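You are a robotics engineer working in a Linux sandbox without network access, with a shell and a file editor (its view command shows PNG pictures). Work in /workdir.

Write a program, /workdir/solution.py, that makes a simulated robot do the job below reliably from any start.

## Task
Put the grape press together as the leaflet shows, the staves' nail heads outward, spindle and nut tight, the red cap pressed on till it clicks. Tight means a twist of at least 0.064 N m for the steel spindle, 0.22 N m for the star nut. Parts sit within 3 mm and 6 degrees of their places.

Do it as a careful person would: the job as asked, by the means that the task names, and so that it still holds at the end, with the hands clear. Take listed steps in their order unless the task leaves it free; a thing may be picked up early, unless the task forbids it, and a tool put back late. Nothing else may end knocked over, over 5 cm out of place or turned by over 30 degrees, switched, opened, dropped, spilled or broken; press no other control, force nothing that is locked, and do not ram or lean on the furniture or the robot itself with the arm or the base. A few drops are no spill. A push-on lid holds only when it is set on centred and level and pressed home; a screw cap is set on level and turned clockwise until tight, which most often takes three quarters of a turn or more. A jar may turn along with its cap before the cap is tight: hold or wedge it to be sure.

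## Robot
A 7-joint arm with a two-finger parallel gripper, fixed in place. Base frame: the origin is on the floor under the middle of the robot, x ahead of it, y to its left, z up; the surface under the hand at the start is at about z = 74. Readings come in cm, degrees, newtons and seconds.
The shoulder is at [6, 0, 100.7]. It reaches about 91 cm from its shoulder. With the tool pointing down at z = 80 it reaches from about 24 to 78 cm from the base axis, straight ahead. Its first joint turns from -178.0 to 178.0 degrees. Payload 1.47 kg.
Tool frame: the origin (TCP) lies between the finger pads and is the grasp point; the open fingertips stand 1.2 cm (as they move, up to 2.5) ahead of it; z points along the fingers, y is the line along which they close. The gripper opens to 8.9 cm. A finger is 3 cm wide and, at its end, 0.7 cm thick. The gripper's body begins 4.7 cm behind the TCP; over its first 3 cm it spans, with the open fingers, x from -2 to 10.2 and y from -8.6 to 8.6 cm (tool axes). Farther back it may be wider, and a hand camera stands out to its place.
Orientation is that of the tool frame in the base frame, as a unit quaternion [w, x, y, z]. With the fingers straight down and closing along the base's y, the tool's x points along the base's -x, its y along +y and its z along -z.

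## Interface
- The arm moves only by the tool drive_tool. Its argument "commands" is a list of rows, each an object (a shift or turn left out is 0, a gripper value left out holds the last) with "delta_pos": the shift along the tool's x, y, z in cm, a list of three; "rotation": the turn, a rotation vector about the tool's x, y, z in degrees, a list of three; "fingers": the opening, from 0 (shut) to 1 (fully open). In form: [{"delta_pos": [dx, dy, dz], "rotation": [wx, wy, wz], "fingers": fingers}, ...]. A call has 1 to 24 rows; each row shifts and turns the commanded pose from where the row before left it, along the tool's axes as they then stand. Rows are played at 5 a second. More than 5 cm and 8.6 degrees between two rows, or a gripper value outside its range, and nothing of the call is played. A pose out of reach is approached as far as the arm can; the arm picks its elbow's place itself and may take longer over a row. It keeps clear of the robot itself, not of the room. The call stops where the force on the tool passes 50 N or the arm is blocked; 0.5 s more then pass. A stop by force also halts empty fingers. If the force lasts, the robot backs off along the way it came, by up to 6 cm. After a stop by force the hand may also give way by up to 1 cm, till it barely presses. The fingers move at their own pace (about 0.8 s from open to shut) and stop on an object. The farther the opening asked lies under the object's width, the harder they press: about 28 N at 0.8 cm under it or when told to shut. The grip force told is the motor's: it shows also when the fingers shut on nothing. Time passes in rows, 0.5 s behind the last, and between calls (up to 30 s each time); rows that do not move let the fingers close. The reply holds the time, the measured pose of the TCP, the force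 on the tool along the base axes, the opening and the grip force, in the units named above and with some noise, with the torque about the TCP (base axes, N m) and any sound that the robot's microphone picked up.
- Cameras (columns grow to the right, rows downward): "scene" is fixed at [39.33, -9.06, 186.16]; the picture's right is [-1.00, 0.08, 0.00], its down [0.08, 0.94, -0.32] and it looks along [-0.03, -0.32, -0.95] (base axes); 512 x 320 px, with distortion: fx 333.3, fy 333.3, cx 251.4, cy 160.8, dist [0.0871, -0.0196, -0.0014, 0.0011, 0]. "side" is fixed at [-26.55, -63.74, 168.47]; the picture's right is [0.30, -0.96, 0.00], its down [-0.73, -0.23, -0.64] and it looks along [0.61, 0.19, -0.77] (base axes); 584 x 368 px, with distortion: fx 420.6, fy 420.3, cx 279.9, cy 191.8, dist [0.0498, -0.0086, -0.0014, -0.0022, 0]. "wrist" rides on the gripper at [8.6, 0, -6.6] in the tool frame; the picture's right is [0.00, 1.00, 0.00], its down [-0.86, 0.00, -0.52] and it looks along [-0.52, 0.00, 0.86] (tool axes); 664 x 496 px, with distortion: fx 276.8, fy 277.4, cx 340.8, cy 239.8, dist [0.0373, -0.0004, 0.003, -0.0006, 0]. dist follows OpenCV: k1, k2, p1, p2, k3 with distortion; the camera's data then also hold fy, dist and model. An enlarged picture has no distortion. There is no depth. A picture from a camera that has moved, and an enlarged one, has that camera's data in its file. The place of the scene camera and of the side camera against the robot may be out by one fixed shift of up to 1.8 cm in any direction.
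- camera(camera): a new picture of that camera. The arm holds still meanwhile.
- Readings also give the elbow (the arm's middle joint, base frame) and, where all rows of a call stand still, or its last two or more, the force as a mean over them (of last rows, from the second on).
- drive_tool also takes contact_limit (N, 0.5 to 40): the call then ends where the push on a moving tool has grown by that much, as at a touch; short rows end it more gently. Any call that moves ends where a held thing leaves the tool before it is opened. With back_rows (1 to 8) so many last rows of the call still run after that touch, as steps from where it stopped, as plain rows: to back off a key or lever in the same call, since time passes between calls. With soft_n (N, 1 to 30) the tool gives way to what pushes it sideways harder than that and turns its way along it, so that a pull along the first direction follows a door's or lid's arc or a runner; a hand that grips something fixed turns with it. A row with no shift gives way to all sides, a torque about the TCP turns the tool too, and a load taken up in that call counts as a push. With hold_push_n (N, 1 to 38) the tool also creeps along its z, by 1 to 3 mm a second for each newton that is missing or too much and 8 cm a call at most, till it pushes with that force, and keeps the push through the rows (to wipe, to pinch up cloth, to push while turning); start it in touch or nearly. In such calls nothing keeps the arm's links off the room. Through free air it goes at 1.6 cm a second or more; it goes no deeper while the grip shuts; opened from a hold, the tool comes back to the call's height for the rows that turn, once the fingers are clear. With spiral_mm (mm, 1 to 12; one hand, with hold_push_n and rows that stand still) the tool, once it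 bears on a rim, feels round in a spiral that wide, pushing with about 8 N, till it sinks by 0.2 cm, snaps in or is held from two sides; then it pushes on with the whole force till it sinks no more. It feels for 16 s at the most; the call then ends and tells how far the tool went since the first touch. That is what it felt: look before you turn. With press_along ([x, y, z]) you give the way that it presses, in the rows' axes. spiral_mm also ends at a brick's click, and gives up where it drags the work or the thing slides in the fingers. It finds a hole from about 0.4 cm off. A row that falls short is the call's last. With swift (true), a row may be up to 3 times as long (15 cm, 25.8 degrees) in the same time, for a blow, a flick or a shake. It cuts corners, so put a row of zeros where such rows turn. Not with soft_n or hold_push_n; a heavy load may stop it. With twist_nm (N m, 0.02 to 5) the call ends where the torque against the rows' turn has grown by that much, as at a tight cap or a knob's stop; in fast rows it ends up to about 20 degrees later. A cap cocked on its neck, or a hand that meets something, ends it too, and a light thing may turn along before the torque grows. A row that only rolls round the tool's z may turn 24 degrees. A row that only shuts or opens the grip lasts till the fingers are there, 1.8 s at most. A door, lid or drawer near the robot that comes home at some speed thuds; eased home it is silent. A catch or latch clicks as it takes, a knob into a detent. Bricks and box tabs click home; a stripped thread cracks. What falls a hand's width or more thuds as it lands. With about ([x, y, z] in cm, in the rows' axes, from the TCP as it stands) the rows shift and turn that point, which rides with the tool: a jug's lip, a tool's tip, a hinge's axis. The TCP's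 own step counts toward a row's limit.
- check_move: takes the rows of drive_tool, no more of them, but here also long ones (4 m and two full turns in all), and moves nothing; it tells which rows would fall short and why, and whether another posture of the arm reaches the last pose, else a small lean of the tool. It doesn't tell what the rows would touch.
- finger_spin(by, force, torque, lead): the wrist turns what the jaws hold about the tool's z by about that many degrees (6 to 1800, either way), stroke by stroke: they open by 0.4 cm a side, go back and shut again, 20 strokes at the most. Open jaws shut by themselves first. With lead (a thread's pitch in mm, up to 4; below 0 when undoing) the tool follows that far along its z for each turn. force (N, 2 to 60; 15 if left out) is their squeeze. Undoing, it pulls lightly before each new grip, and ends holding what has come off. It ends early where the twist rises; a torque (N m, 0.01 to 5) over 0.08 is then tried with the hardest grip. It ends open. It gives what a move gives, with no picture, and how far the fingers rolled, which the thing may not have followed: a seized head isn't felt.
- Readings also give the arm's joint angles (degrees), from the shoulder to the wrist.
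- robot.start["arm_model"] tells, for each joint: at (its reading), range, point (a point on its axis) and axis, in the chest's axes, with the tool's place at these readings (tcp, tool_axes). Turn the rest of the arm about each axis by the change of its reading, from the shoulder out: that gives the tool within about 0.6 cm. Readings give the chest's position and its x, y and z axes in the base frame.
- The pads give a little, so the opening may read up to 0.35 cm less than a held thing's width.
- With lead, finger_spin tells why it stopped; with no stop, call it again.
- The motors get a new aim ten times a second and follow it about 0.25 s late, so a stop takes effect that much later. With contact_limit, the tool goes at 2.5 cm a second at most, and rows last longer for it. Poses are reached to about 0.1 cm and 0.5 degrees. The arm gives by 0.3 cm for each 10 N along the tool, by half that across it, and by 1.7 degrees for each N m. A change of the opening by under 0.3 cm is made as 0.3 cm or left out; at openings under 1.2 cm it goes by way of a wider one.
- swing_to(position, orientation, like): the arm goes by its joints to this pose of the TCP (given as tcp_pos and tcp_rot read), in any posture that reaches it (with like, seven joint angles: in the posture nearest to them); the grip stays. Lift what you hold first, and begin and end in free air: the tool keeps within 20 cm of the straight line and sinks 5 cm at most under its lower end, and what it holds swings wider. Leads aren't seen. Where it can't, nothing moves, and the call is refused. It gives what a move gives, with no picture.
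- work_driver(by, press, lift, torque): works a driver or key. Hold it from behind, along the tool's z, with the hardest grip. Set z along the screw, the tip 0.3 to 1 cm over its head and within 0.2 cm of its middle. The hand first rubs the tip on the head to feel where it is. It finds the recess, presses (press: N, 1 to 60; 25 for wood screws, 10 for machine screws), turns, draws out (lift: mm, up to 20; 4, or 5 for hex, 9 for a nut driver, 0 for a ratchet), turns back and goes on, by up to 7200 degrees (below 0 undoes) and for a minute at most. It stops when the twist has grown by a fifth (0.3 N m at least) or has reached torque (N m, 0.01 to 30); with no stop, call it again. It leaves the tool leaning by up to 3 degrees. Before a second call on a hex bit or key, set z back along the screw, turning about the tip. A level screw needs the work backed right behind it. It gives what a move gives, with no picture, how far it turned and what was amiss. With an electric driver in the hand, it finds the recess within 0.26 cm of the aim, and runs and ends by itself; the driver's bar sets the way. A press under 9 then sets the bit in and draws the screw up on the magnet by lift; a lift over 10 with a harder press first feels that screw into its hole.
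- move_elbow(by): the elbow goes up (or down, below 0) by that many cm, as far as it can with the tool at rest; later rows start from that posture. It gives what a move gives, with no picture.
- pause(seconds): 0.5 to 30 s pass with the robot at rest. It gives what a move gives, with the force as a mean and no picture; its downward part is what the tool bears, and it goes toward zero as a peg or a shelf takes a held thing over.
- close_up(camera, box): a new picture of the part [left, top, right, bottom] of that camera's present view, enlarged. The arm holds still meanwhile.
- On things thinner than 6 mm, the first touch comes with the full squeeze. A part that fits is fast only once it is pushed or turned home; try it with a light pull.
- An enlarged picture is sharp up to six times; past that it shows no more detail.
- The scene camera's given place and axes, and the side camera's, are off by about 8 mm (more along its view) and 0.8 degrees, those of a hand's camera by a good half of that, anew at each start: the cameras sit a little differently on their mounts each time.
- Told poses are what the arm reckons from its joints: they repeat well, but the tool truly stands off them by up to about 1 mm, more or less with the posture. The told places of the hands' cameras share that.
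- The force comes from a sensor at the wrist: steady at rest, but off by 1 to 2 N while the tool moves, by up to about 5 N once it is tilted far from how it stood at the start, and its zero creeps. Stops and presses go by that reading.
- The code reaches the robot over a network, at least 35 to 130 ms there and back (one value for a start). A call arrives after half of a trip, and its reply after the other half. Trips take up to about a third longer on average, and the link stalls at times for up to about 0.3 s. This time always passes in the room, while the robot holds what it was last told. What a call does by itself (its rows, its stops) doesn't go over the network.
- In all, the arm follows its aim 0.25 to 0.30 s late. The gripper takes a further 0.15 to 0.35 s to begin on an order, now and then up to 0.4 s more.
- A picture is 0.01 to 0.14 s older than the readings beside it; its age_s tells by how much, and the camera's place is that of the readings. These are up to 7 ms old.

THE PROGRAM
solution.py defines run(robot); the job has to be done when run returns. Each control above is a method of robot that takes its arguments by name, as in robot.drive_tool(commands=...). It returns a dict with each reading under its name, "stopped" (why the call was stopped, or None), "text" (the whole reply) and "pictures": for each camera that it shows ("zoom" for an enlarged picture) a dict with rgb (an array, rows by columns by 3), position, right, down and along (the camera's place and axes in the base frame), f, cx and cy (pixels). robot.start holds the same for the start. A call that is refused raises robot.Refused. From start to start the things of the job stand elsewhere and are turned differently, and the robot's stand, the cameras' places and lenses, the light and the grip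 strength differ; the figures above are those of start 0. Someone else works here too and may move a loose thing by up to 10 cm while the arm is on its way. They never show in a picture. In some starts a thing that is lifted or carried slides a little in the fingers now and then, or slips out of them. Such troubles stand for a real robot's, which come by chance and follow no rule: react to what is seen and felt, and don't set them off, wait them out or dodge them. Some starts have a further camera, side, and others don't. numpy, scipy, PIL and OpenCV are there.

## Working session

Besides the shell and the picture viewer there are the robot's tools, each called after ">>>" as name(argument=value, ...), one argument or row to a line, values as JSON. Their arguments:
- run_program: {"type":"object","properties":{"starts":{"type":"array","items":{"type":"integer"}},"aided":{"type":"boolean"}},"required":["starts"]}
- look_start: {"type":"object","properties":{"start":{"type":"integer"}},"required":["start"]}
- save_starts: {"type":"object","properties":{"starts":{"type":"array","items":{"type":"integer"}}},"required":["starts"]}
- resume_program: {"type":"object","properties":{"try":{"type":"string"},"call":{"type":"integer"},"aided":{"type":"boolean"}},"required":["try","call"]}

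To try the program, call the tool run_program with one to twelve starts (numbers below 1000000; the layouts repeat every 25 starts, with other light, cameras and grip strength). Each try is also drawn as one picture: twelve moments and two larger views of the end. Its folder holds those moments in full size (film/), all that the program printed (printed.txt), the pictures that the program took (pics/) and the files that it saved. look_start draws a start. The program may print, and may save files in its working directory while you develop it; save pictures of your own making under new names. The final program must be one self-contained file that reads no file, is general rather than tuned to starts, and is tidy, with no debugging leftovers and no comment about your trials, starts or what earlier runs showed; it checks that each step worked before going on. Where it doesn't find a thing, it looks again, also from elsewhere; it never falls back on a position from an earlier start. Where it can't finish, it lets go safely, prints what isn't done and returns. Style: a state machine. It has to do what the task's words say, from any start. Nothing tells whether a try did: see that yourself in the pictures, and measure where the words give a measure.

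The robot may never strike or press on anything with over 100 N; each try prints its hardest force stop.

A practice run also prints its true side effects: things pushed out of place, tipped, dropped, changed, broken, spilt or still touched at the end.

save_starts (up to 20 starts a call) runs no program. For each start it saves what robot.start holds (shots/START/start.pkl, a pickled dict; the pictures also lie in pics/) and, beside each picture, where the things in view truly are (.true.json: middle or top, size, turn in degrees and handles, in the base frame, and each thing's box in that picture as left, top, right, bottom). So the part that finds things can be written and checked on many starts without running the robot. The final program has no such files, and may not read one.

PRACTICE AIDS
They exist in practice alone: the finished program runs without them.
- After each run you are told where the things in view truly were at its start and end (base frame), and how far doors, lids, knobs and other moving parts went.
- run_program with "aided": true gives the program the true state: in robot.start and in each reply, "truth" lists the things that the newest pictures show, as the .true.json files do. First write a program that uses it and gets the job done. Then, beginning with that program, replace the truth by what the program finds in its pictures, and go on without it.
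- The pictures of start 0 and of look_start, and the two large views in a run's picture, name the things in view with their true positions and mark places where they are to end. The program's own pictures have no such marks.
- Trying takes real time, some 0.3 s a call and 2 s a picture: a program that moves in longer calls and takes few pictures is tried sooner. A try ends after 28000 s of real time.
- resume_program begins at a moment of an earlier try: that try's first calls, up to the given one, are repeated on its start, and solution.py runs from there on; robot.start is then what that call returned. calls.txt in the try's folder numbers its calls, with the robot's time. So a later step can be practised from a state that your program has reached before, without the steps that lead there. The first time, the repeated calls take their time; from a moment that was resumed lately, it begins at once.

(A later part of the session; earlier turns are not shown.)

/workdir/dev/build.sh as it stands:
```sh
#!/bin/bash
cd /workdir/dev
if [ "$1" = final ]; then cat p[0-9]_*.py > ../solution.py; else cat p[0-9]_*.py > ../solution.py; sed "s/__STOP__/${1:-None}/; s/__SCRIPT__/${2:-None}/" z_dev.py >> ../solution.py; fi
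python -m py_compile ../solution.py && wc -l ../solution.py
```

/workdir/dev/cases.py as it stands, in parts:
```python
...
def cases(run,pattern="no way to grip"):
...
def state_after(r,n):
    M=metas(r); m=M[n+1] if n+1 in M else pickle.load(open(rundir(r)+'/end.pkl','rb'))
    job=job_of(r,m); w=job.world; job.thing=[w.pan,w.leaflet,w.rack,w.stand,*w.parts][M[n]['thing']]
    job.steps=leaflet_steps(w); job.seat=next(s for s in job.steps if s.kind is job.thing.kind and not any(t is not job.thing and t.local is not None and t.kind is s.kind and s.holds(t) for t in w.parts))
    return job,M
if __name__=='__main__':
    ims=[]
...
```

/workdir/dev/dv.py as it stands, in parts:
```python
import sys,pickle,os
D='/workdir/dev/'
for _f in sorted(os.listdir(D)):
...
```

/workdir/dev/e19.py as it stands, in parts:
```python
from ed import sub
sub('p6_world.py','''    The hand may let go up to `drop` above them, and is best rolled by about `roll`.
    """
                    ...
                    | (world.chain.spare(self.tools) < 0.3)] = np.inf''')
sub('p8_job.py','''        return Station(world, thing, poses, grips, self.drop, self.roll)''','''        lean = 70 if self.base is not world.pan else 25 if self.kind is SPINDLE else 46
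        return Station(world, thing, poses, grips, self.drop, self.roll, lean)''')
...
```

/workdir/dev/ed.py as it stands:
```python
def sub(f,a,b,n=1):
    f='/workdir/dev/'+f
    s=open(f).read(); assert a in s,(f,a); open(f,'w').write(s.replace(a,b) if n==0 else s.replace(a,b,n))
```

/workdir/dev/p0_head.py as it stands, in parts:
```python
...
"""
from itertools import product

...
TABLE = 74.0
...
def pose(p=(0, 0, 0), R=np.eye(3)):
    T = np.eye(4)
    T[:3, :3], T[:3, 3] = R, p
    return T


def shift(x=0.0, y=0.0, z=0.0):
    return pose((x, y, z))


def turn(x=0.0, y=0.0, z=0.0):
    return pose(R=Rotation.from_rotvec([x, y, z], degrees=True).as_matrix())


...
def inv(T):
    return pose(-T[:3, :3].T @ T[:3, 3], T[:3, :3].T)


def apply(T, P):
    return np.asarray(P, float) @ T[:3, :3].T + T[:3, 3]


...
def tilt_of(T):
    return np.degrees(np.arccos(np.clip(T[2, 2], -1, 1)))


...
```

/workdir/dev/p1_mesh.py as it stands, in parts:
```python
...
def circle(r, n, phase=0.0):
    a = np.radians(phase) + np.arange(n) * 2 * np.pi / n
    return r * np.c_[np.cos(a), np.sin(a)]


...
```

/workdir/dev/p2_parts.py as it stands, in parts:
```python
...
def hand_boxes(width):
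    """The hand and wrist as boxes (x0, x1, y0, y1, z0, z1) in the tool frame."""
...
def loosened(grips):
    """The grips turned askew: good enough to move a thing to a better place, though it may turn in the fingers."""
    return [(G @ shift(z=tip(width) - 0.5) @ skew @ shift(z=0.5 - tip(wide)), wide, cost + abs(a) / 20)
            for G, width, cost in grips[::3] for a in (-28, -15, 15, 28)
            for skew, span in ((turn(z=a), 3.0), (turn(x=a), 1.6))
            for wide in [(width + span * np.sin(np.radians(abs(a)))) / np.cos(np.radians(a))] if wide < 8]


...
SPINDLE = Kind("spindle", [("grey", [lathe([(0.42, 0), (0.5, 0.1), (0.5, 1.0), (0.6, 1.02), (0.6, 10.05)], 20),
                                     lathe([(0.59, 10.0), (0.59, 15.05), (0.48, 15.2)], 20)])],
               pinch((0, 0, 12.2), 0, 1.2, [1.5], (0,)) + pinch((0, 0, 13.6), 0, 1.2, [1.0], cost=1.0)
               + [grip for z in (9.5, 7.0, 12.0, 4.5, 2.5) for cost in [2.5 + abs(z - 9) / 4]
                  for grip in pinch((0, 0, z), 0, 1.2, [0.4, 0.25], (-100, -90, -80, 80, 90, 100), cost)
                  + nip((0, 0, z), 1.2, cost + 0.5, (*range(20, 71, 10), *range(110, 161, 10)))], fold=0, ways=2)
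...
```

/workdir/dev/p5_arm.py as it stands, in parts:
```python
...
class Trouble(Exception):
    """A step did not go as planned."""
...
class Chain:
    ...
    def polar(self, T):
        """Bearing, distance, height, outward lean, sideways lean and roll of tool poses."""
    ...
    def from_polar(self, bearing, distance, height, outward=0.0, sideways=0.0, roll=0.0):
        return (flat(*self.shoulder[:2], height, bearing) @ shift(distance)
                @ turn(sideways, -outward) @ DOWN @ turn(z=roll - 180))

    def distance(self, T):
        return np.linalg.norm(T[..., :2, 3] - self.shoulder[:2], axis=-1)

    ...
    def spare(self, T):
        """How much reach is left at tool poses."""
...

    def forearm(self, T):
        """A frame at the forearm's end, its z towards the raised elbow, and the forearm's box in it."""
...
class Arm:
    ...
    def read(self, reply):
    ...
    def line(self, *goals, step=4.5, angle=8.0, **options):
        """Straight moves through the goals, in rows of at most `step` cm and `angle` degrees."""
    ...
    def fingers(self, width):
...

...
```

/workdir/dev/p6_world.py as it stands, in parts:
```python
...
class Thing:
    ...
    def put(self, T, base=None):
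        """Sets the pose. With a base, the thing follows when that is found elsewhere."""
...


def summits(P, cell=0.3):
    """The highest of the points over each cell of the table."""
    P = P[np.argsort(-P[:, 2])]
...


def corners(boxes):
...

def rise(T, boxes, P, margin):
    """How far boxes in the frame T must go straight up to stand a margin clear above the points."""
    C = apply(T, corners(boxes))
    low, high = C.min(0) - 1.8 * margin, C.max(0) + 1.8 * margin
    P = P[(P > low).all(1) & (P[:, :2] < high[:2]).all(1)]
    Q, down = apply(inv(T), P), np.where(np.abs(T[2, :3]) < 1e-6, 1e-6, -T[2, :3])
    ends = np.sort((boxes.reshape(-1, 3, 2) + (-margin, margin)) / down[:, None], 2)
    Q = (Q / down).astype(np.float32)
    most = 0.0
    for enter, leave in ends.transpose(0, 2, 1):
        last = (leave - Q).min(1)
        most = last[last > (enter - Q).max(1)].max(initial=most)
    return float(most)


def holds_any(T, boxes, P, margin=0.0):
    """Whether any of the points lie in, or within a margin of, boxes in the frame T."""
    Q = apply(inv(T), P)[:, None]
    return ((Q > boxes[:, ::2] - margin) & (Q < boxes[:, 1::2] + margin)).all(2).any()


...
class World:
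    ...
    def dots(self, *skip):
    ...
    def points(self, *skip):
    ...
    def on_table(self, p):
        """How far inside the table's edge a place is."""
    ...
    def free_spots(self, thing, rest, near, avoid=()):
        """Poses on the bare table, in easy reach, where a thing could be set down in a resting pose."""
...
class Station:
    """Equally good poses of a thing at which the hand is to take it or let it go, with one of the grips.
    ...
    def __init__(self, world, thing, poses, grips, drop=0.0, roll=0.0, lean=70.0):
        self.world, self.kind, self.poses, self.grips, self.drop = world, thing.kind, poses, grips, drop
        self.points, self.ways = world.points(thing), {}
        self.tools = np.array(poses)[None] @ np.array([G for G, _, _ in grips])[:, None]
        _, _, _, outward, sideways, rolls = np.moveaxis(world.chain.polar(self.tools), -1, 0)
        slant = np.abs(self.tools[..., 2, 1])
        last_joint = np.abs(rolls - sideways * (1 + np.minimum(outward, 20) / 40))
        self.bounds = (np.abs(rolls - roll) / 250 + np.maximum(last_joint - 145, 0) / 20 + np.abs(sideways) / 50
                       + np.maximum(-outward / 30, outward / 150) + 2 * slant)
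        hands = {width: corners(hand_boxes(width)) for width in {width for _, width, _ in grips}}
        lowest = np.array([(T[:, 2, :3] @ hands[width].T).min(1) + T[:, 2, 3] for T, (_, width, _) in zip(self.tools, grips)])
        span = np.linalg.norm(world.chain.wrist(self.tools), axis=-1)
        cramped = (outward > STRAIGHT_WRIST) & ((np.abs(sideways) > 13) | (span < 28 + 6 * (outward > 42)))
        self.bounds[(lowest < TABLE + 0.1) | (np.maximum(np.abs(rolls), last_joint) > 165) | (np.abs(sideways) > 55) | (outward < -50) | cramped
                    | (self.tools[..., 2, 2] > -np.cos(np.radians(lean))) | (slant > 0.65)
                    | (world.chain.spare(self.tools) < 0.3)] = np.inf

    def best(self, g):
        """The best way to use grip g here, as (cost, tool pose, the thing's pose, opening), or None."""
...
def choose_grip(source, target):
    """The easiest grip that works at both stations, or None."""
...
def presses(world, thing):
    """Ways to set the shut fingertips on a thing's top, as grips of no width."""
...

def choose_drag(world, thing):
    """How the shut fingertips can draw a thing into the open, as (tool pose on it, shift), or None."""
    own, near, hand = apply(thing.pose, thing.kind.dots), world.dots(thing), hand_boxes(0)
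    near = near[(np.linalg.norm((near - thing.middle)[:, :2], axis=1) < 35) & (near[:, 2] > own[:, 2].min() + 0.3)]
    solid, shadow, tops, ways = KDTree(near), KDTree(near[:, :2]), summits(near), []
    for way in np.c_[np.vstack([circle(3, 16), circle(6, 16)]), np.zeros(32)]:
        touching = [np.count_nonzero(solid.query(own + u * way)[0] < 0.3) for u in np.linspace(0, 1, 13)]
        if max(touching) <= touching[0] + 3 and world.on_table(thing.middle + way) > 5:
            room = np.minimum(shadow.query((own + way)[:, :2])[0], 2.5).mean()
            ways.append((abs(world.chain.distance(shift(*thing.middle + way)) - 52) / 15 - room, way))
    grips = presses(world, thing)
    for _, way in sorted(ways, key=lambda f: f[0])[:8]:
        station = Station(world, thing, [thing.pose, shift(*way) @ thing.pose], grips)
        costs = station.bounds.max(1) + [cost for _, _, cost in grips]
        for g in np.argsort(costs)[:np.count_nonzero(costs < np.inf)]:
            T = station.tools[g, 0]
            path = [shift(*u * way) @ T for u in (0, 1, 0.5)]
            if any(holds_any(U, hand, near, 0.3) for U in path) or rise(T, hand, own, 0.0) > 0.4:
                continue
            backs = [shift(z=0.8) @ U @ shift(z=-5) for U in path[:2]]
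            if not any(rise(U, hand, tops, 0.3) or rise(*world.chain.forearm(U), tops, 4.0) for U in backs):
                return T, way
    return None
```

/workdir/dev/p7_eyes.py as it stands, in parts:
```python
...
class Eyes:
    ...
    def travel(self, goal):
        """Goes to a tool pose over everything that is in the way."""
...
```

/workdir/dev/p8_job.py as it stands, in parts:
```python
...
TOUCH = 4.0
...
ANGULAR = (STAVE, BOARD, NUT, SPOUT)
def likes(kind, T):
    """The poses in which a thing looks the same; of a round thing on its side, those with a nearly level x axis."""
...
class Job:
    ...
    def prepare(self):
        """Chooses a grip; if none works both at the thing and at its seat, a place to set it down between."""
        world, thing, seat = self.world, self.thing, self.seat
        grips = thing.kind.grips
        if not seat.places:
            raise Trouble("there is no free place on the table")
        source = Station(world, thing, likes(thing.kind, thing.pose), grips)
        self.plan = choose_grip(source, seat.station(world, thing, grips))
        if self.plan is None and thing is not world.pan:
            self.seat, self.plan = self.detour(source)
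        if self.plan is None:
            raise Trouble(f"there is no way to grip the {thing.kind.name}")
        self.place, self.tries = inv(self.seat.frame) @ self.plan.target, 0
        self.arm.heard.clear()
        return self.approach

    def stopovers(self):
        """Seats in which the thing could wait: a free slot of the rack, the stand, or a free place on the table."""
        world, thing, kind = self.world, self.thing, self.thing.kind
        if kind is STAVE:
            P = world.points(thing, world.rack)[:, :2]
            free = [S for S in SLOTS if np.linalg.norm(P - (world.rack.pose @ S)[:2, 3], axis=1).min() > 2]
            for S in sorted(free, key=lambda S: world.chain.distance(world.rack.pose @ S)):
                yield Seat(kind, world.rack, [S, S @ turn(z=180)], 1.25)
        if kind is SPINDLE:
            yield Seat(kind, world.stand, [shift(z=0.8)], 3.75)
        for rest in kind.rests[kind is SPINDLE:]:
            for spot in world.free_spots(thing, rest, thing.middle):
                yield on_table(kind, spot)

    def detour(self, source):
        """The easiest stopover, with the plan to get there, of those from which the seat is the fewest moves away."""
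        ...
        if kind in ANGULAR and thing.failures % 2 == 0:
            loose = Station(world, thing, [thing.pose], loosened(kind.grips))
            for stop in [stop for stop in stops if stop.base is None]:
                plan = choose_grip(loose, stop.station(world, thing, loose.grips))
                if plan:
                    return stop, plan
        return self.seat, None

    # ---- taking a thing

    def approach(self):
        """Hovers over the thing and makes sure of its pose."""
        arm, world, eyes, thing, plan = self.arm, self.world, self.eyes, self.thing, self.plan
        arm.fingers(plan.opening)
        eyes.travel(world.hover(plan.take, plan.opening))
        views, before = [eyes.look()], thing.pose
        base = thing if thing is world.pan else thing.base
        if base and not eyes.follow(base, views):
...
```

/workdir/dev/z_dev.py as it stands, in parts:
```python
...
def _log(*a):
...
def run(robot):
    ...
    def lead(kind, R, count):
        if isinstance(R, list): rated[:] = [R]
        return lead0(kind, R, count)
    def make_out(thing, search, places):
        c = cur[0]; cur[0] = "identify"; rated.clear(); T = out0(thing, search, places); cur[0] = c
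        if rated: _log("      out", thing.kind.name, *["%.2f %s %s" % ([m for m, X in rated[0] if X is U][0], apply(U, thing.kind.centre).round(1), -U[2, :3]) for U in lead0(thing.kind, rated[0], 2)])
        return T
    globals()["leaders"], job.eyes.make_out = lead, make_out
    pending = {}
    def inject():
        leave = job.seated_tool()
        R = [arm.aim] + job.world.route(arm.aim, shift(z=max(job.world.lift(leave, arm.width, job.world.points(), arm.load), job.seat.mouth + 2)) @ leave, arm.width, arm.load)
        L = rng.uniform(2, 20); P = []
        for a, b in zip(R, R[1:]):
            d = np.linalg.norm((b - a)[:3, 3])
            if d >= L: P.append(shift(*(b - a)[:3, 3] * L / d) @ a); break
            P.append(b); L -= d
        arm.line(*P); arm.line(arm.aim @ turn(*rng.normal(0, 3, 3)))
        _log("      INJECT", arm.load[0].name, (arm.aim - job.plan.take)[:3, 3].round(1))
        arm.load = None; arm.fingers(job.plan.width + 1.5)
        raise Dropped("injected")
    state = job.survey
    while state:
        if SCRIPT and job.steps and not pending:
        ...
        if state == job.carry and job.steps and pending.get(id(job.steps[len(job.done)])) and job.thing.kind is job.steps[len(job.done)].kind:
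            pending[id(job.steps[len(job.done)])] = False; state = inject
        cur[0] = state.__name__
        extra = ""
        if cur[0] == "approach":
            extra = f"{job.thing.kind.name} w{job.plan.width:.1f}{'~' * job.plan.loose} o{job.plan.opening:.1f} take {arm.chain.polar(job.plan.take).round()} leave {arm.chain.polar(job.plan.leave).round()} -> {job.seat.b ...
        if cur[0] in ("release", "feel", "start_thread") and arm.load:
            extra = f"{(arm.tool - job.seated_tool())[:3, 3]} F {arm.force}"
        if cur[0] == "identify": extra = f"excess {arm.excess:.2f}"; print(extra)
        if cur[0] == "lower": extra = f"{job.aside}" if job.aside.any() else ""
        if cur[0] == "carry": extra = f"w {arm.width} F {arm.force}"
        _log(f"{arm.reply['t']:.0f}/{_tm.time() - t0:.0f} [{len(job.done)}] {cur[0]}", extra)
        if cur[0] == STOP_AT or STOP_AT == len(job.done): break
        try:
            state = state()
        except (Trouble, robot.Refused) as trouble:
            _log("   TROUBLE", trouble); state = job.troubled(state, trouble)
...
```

```bash
cd /workdir/dev; cat ed.py; cat > /tmp/e.py <<'EOF'
import sys; sys.path.insert(0,'/workdir/dev')
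from ed import sub
s=open('p6_world.py').read()
i=s.index('def choose_drag')
s=s[:i]+'''def ways_out(world, thing, obstacles):
    """Straight shifts that nothing hinders, those that bring a thing farthest into the open first."""
    own, solid, tops = apply(thing.pose, thing.kind.dots), KDTree(obstacles), summits(obstacles, 0.8)
    needed, outline, ways = np.minimum(tops[:, 2] - TABLE + 2, 11), summits(own, 1.5), []

    def touching(way):
        return np.count_nonzero(solid.query(own + way, distance_upper_bound=0.3)[0] < 0.3)

    most = touching(0) + 3
    for direction in np.c_[circle(1, 24), np.zeros(24)]:
        for length in np.arange(0.5, 16.5, 0.5):
            way = length * direction
            if touching(way) > most or world.on_table(thing.middle + way) < min(world.on_table(thing.middle), 6):
                break
            if length % 2 == 0:
                crowded = (needed - np.linalg.norm(((outline + way)[:, None] - tops)[..., :2], axis=2)).max(1).clip(0).mean()
                remote = max(abs(world.chain.distance(shift(*thing.middle + way)) - 52) - 6, 0)
                ways.append((crowded + remote / 3 + length / 15, way))
    return [way for _, way in sorted(ways, key=lambda f: f[0])]


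def choose_drag(world, thing):
    """How the shut fingertips can draw a thing into the open, as (tool pose on it, shift), or None."""
    own, near, hand = apply(thing.pose, thing.kind.dots), world.dots(thing), hand_boxes(0)
    near = near[(np.linalg.norm((near - thing.middle)[:, :2], axis=1) < 45) & (near[:, 2] > own[:, 2].min() + 0.3)]
    tops, station = summits(near), Station(world, thing, [thing.pose], presses(world, thing))

    def free(T):
        return not holds_any(T, hand, near, 0.3) and world.chain.spare(T) > 0.3

    def leaves(T):
        back = shift(z=0.8) @ T @ shift(z=-5)
        return not rise(back, hand, tops, 0.3) and not rise(*world.chain.forearm(T), tops, 4.0)

    costs = station.bounds[:, 0] + [cost for _, _, cost in station.grips]
    tools = station.tools[np.argsort(costs)[:np.count_nonzero(costs < np.inf)], 0]
    tools = list(islice((T for T in tools if leaves(T) and free(T) and rise(T, hand, own, 0.0) < 0.4), 12))
    for way, T in product(ways_out(world, thing, near), tools):
        if leaves(shift(*way) @ T) and all(free(shift(*u * way) @ T) for u in np.linspace(1, 0, int(np.linalg.norm(way)), False)):
            return T, way
    return None
'''
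open('p6_world.py','w').write(s)
sub('p6_world.py','''    Q = apply(inv(T), P)[:, None]
''','''    C = apply(T, corners(boxes))
    Q = apply(inv(T), P[((P > C.min(0) - 2 * margin) & (P < C.max(0) + 2 * margin)).all(1)])[:, None]
''')
sub('p0_head.py','from itertools import product','from itertools import islice, product')
sub('p8_job.py','''            self.seat, self.plan = self.detour(source)
        if self.plan is None:
            raise Trouble(f"there is no way to grip the {thing.kind.name}")
''','''            self.seat, self.plan = self.detour(source)
        if self.plan is None:
            others = any(other.kind is thing.kind and other is not thing and other not in self.done and not other.failures
                         for other in world.parts)
            if others or thing is world.pan:
                raise Trouble(f"there is no way to grip the {thing.kind.name} yet")
            return self.drag
''')
sub('p8_job.py','''    # ---- taking a thing
''','''    def drag(self):
        """No grip fits where the thing lies: draws it into the open with the shut fingertips."""
        arm, thing = self.arm, self.thing
        found = choose_drag(self.world, thing)
        if found is None:
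            raise Trouble(f"there is no way to get at the {thing.kind.name}")
        press, way = found
        arm.fingers(0)
        self.eyes.travel(shift(z=0.8) @ press @ shift(z=-5))
        if not arm.line(shift(z=0.8) @ press, step=0.6, contact_limit=TOUCH):
            arm.line(shift(z=-0.7) @ press, step=0.17, contact_limit=TOUCH)
            arm.line(shift(z=-0.3) @ arm.tool)
            start = arm.tool
            arm.line(shift(*way) @ arm.aim, step=0.4, contact_limit=15)
            thing.put(shift(*(arm.tool - start)[:2, 3]) @ thing.pose)
            arm.line(shift(z=0.8) @ arm.tool)
        arm.line(arm.aim @ shift(z=-5), step=1.5)
        thing.doubtful = True
        return self.choose

    # ---- taking a thing
''')
EOF
python /tmp/e.py; cat > t37.py <<'EOF'
from dv import *
from cases import *
import time
rng=np.random.default_rng(0)
def chain_of(job):
    th=job.thing; w=job.world; kind=th.kind; c=w.chain; seat=job.seat; out=[]
    job.done=[o for o in w.parts if o.base is w.pan]
    for _ in range(8):
        t=time.time(); job.seat=seat
        try: nxt=job.prepare(); p=job.plan
        except Trouble as e:
            out.append('WAIT[%.0fs]'%(time.time()-t))
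            for o in w.parts:
                if o is not th and o.kind is kind and o.base is not w.pan: o.put(None); job.done.append(o)
            continue
        if nxt==job.drag:
            t1=time.time(); d=choose_drag(w,th)
            if d is None: out.append('NOWAY[%.0fs]'%(time.time()-t)); break
            out.append('DRAG%s %.0f[%.0f+%.0fs]'%(c.polar(d[0])[3:].round(),np.linalg.norm(d[1]),t1-t,time.time()-t1)); th.put(shift(*d[1])@th.pose); continue
        a,b=c.polar(p.take).round().astype(int),c.polar(p.leave).round().astype(int); s=job.seat
        out.append(f"{'~'*p.loose}w{p.width:.1f}({a[3]},{a[4]},{a[5]}|{b[3]},{b[4]},{b[5]})>{s.base.kind.name if s.base else int(tilt_of(p.target))}[{time.time()-t:.0f}s]")
        if s is seat: break
        th.put(p.target if s.base else shift(*rng.normal(0,.15,2))@shift(*p.target[:3,3])@turn(z=rng.normal(0,1.5))@shift(*-p.target[:3,3])@p.target,s.base)
    return ' '.join(out)
if __name__=='__main__':
  C=cases('029')
  for k in map(int,sys.argv[1:]):
    job,M=state_after(*C[k]); print(k,chain_of(job),flush=True)
EOF
export OMP_NUM_THREADS=1 OPENBLAS_NUM_THREADS=1; (timeout 560 python t37.py 0 1 2 3 4 5 6 > /tmp/a.txt 2>&1 &); timeout 560 python t37.py 7 8 9 10 11 12 13; sleep 60; cat /tmp/a.txt
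```

```text
def sub(f,a,b,n=1):
    f='/workdir/dev/'+f
    s=open(f).read(); assert a in s,(f,a); open(f,'w').write(s.replace(a,b) if n==0 else s.replace(a,b,n))
7 WAIT[14s] DRAG[40.  0. -0.] 6[13+0s] w2.8(0,0,-152|0,0,-7)>89[9s] w2.8(50,7,-8|-2,40,87)>0[9s] w0.8(0,0,-1|0,0,-88)>pan[0s]
8 w2.8(4,40,-84|-11,49,77)>0[4s] w0.8(0,0,-10|0,0,-55)>pan[0s]
9 WAIT[24s] DRAG[ 0. -0.  0.] 2[18+1s] DRAG[ 0. -0.  1.] 2[25+1s] DRAG[ 0. -0.  0.] 2[36+0s] DRAG[ 0.  0. -0.] 2[26+1s] DRAG[ 0.  0. -0.] 2[34+0s] DRAG[ 0.  0. -0.] 2[28+1s] w2.8(-7,-13,-62|-15,3,12)>89[17s]
10 w2.8(-16,-25,-57|60,7,-6)>0[4s] w0.8(-3,40,-95|4,40,-84)>pan[1s]
11 WAIT[9s] DRAG[0. 0. 0.] 8[9+0s] w2.8(19,-23,-130|59,8,-7)>0[3s] w0.8(4,-40,84|4,40,-84)>pan[1s]
12 w2.8(-5,-9,143|0,0,-111)>89[7s] w2.8(17,-47,70|5,40,98)>0[2s] w0.8(0,0,10|0,0,-44)>pan[0s]
13 w2.8(4,7,-55|20,-3,9)>89[10s] w2.8(59,-11,10|4,30,97)>0[2s] w0.8(0,0,9|0,0,36)>pan[0s]
0 WAIT[15s] DRAG[ -1. -54.  91.] 8[11+3s] DRAG[ 0. -0. 45.] 6[18+1s] w2.8(-15,9,-146|20,0,0)>89[14s] w2.8(60,1,-1|1,30,92)>0[6s] w0.8(0,0,3|0,0,-86)>pan[0s]
1 WAIT[7s] w2.8(2,10,-6|0,0,0)>89[7s] w2.8(-20,0,1|70,0,0)>0[3s] w0.8(0,10,-91|5,-9,61)>pan[0s]
2 WAIT[20s] DRAG[ 0.  0. -1.] 4[13+0s] DRAG[ 0.  0. -1.] 4[11+0s] w2.8(0,0,12|0,0,-9)>89[6s] w2.8(60,7,-7|4,-30,-97)>0[6s] w0.8(0,0,-8|0,0,-79)>pan[0s]
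3 w2.8(-1,0,107|10,-2,11)>89[26s] w2.8(59,-12,12|1,-30,-93)>0[6s] w0.8(20,2,-5|4,20,-79)>pan[1s]
4 WAIT[13s] w1.1(-10,-25,-70|59,10,-10)>89[8s] w0.8(0,0,-8|0,0,-97)>89[5s] w1.1(7,-39,-99|49,10,-12)>0[6s] w0.8(39,8,-11|7,39,-80)>pan[0s]
5 w2.8(5,13,-54|30,-1,2)>89[9s] w2.8(0,0,1|0,0,2)>89[6s] w2.8(0,0,1|0,0,2)>89[4s] w2.8(0,0,-1|0,0,2)>89[3s] w2.8(0,0,1|0,0,2)>89[3s] w2.8(0,0,-1|0,0,2)>89[4s] w2.8(0,0,1|0,0,2)>89[3s] w2.8(0,0,1|0,0,2)>89[3s]
6 WAIT[6s] DRAG[ 20. -20.  46.] 4[6+1s] w2.8(15,0,1|-6,14,-115)>89[4s] w2.8(19,-46,68|0,-40,-90)>0[3s] w0.8(0,0,-5|0,0,33)>pan[0s]
```

```bash
cd /workdir/dev; cat > /tmp/e.py <<'EOF'
import sys; sys.path.insert(0,'/workdir/dev')
from ed import sub
sub('p6_world.py','''        self.points, self.ways = world.points(thing), {}
''','''        self.points, self.ways = world.points(thing), {}
        self.points[self.points[:, 2] < TABLE + 2.1, 2] -= 0.16  # the fingers may come as near to a board as to the table
''')
s=open('p8_job.py').read()
i=s.index('        for rest in kind.rests[kind is SPINDLE:]:'); j=s.index('    def drag(self)')
s=s[:i]+'''        front = world.chain.from_polar(self.bearing, 46, TABLE)[:3, 3]
        for rest in kind.rests[kind is SPINDLE:]:
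            for spot in world.free_spots(thing, rest, front):
                for k in range(0, len(spot), 3):
                    yield on_table(kind, spot[k:k + 3])

    def detour(self, source):
        """The easiest stopover, with the plan to get there, of those from which the seat is the fewest moves away."""
        world, thing, kind = self.world, self.thing, self.thing.kind
        stops = {stop: stop.station(world, thing, kind.grips) for stop in self.stopovers()}
        goals, reached = [(0.0, self.seat.station(world, thing, kind.grips))], set()
        while goals and any(source.best(g) for g in range(len(kind.grips))):
            linked, options = [], []
            for stop in [stop for stop in stops if stop not in reached]:
                links = [(cost + link.cost, link) for cost, goal in goals[:4] for link in [choose_grip(stops[stop], goal)] if link]
                if links:
                    cost, link = min(links, key=lambda f: f[0])
                    linked.append((cost, Station(world, thing, likes(kind, link.source), kind.grips)))
                    reached.add(stop)
                    options += [(cost + plan.cost, stop, plan) for plan in [choose_grip(source, linked[-1][1])] if plan]
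            if options:
                return min(options, key=lambda option: option[0])[1:]
            goals = sorted(linked, key=lambda f: f[0])
        if kind in ANGULAR and thing.failures % 2 == 0:
            loose = Station(world, thing, [thing.pose], loosened(kind.grips))
            for stop in [stop for stop in stops if stop.base is None]:
                plan = choose_grip(loose, stop.station(world, thing, loose.grips))
                if plan:
                    return stop, plan
        return self.seat, None

'''+s[j:]
open('p8_job.py','w').write(s)
EOF
python /tmp/e.py; grep -n "def job_of" -A18 dv.py; export OMP_NUM_THREADS=1 OPENBLAS_NUM_THREADS=1; (timeout 560 python t37.py 5 0 1 2 3 4 6 > /tmp/a.txt 2>&1 &); timeout 560 python t37.py 7 8 9 10 11 12 13; sleep 10; cat /tmp/a.txt
```

```text
97:def job_of(s,m=None,k=-1):
98-    d=rundir(s,k); job=Job(FakeBot(d)); m=m or pickle.load(open(d+'/end.pkl','rb')); w=job.world; ths=[w.pan,w.leaflet,w.rack,w.stand,*w.parts]
99-    for t,(l,b) in zip(ths,m['things']): t.local,t.base=l,None if b is None else ths[b]
100-    w.outline=m['outline']; job.arm.mount=m['mount']; job.eyes.tone=m['tone']; job.arm.load=m['load'] and (KINDS[m['load'][0]],m['load'][1])
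101-    job.thing=None if m['thing'] is None else ths[m['thing']]; job.done=[w.parts[i] for i in m['done']]
102-    if 'tool' in m: job.arm.tool=job.arm.aim=m['tool']; job.arm.width=m['width']
103-    if w.pan.local is not None: job.steps=leaflet_steps(w)
104-    return job
105-def crop(v,items,p,size=240,k=4):
106-    return cv2.getRectSubPix(overlay(v,items,k),(size,size),tuple(map(float,v.project(p)*k)))
107-RATED=[]; _l0=leaders
108-def leaders(kind,rated,count):
109-    if isinstance(rated,list): RATED[:]=[rated]
110-    return _l0(kind,rated,count)
111-def top(kind,n=3):
112-    R=RATED[0]
113-    return [([m for m,X in R if X is T][0],T) for T in _l0(kind,R,n)]
7 WAIT[14s] DRAG[40.  0. -0.] 6[11+1s] w2.8(0,0,-152|0,0,6)>89[24s] w2.8(60,-5,5|3,30,95)>0[14s] w0.8(0,0,7|0,0,-88)>pan[0s]
8 w2.8(4,40,-84|16,48,108)>0[10s] w0.8(0,0,23|0,0,-55)>pan[0s]
9 WAIT[22s] w2.8(21,45,-65|5,40,98)>0[15s] w0.8(0,0,11|0,0,-84)>pan[0s]
10 ~w3.7(0,0,-43|0,0,34)>89[10s] w2.8(-38,12,18|-11,49,-103)>0[8s] w0.8(-40,-6,-9|4,40,96)>pan[1s]
11 WAIT[13s] ~w4.0(3,-40,-133|-44,46,-118)>0[16s] w0.8(0,0,-8|0,0,-57)>rack[16s] w0.8(22,34,-57|4,40,-84)>pan[1s]
12 w2.8(-5,-9,143|0,0,95)>89[23s] w2.8(2,50,-88|1,40,92)>0[5s] w0.8(0,0,5|0,0,-44)>pan[0s]
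13 w2.8(-7,-10,126|0,0,98)>89[25s] w2.8(2,50,-88|1,40,92)>0[5s] w0.8(0,0,4|0,0,36)>pan[0s]
5 w2.8(5,13,-54|-1,30,-92)>89[22s] w2.8(1,-50,88|-4,40,85)>0[5s] w0.8(0,0,-3|0,0,67)>pan[0s]
0 WAIT[11s] DRAG[ -1. -54.  91.] 8[11+4s] DRAG[ 0. -0. 45.] 6[14+1s] w2.8(1,-3,-146|0,0,-2)>89[15s] w2.8(60,1,-1|3,30,96)>0[7s] w0.8(0,0,8|0,0,-86)>pan[0s]
1 WAIT[6s] w2.8(2,10,-6|0,0,-88)>89[13s] w2.8(-1,-50,91|2,-40,-93)>0[7s] w0.8(10,1,-6|5,-9,61)>pan[0s]
2 WAIT[7s] DRAG[ 0.  0. -1.] 4[10+1s] DRAG[ 0.  0. -1.] 4[9+0s] w2.8(0,0,12|0,0,14)>89[17s] w2.8(48,-12,14|6,-40,-99)>0[10s] w0.8(0,0,-12|0,0,-79)>pan[1s]
3 w2.8(2,10,-72|0,0,103)>89[21s] w2.8(12,49,-76|7,-39,-99)>0[6s] w0.8(20,4,-13|4,20,-79)>pan[0s]
4 WAIT[9s] w1.1(12,41,108|-15,-48,107)>89[12s] w1.1(10,49,-78|-39,-8,-12)>0[6s] w0.8(20,4,-13|4,20,-79)>pan[0s]
```

```bash
cd /workdir/dev; cat > /tmp/e.py <<'EOF'
import sys; sys.path.insert(0,'/workdir/dev')
from ed import sub
sub('p8_job.py','''                plan = choose_grip(loose, stop.station(world, thing, loose.grips))
''','''                plan = choose_grip(loose, Station(world, thing, stops[stop].poses, loose.grips, lean=30))
''')
sub('z_dev.py','''        if cur[0] == "identify": extra''','''        if cur[0] == "drag": extra = f"{job.thing.middle} z {job.thing.pose[:3, 2]}"
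        if cur[0] == "identify": extra''')
sub('z_dev.py','''    pending = {}
''','''    pending = {}
    drag0 = choose_drag
    def drag(world, thing):
        f = drag0(world, thing)
        if f: _log("      DRAG", arm.chain.polar(f[0]).round(), f[1], "to", thing.middle + f[1])
        return f
    globals()["choose_drag"] = drag
''')
EOF
python /tmp/e.py; cat /tmp/a.txt | tail -1; ./build.sh None "[1,2,-3,4,5,-6,7,8,-9,10,11,12]"; cat ev.py lg.py
```

```text
6 WAIT[6s] DRAG[ 20. -20.  46.] 4[8+1s] w2.8(15,0,1|-1,15,-93)>89[13s] w2.8(2,-50,88|-1,-40,-89)>0[5s] w0.8(0,0,-5|0,0,33)>pan[0s]
2338 ../solution.py
import sys,re,glob
run=sys.argv[1]; only=sys.argv[2:]
for d in sorted(glob.glob(f'/workdir/runs/{run}_start*'),key=lambda d:int(d.split('start')[1])):
    s=d.split('start')[1]
    if only and s not in only: continue
    out=[];k=None;t=0
    for l in open(d+'/log.txt'):
        m=re.match(r'(\d+)/\d+ \[(\d+)\] (\w+) ?(.*)',l)
        if m:
            t=m[1]
            if m[2]!=k: k=m[2]; out.append('|')
            if m[3]=='approach':
                n=m[4].split(' w')[0].split()[-1][:4]; to=m[4].split('-> ')[1]; out.append(n+('~' if '~' in m[4] else '')+('' if to=='pan' else '>'+to.replace('table','')))
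            elif m[3] in('find','examine','feel','resume'): out.append({'find':'F','examine':'E','feel':'f','resume':'R'}[m[3]])
        elif 'TROUBLE' in l: out.append('DROP@'+t if 'injected' in l else f'!{t}:'+l.strip()[8:].replace('the ','')[:45]+'!')
        elif 'GAVE UP' in l or 'Error' in l: out.append('**'+l.strip()+'**')
    print(s,re.sub(r'(\| stav )+(?=\|)',lambda m:'| %d*st '%(len(m[0])//7),' '.join(out)),f'[{k}] {t}s')
import sys,re,glob
s=sys.argv[1]; d='/workdir/runs/'+s if '_' in s else sorted(glob.glob(f'/workdir/runs/*_start{s}'))[-1]
a,b=(float(x) for x in sys.argv[2].split('-')) if len(sys.argv)>2 else (0,1e9)
out=[];t=0
for l in open(d+'/log.txt'):
    l=re.sub(r'\s+',' ',l.strip()).replace('[ ','[').replace(' ]',']').replace('-0. ','0 ').replace('0. ','0 ').replace('-0.]','0]').replace('0.]','0]').replace('0.','.').replace(', ',' ')
    l=re.sub(r'stopped in row \d+: ','',l); l=re.sub(r'the force on the tool changed.*?\[','TOUCH [',l); l=re.sub(r'the torque grew.*?\[','TWIST [',l); l=re.sub(r'(\d)\. ',r'\1 ',l)
    m=re.match(r'(\d+)/\d+ \[(\d+)\] (\w+)(.*)',l)
    if m:
        t=int(m[1])
        if a<=t<=b and m[3] not in('choose','prepare'): out.append(('\n%d[%s] '%(t,m[2]) if m[3] in('approach','find','examine','recover','carry','check','feel') else ' | ')+m[3].upper()+m[4])
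    elif a<=t<=b:
        if l.startswith('pic') and '-v' not in sys.argv: l='#'+l.split()[1]
        out.append('; '+l.replace('fit ',''))
print(''.join(out))
```

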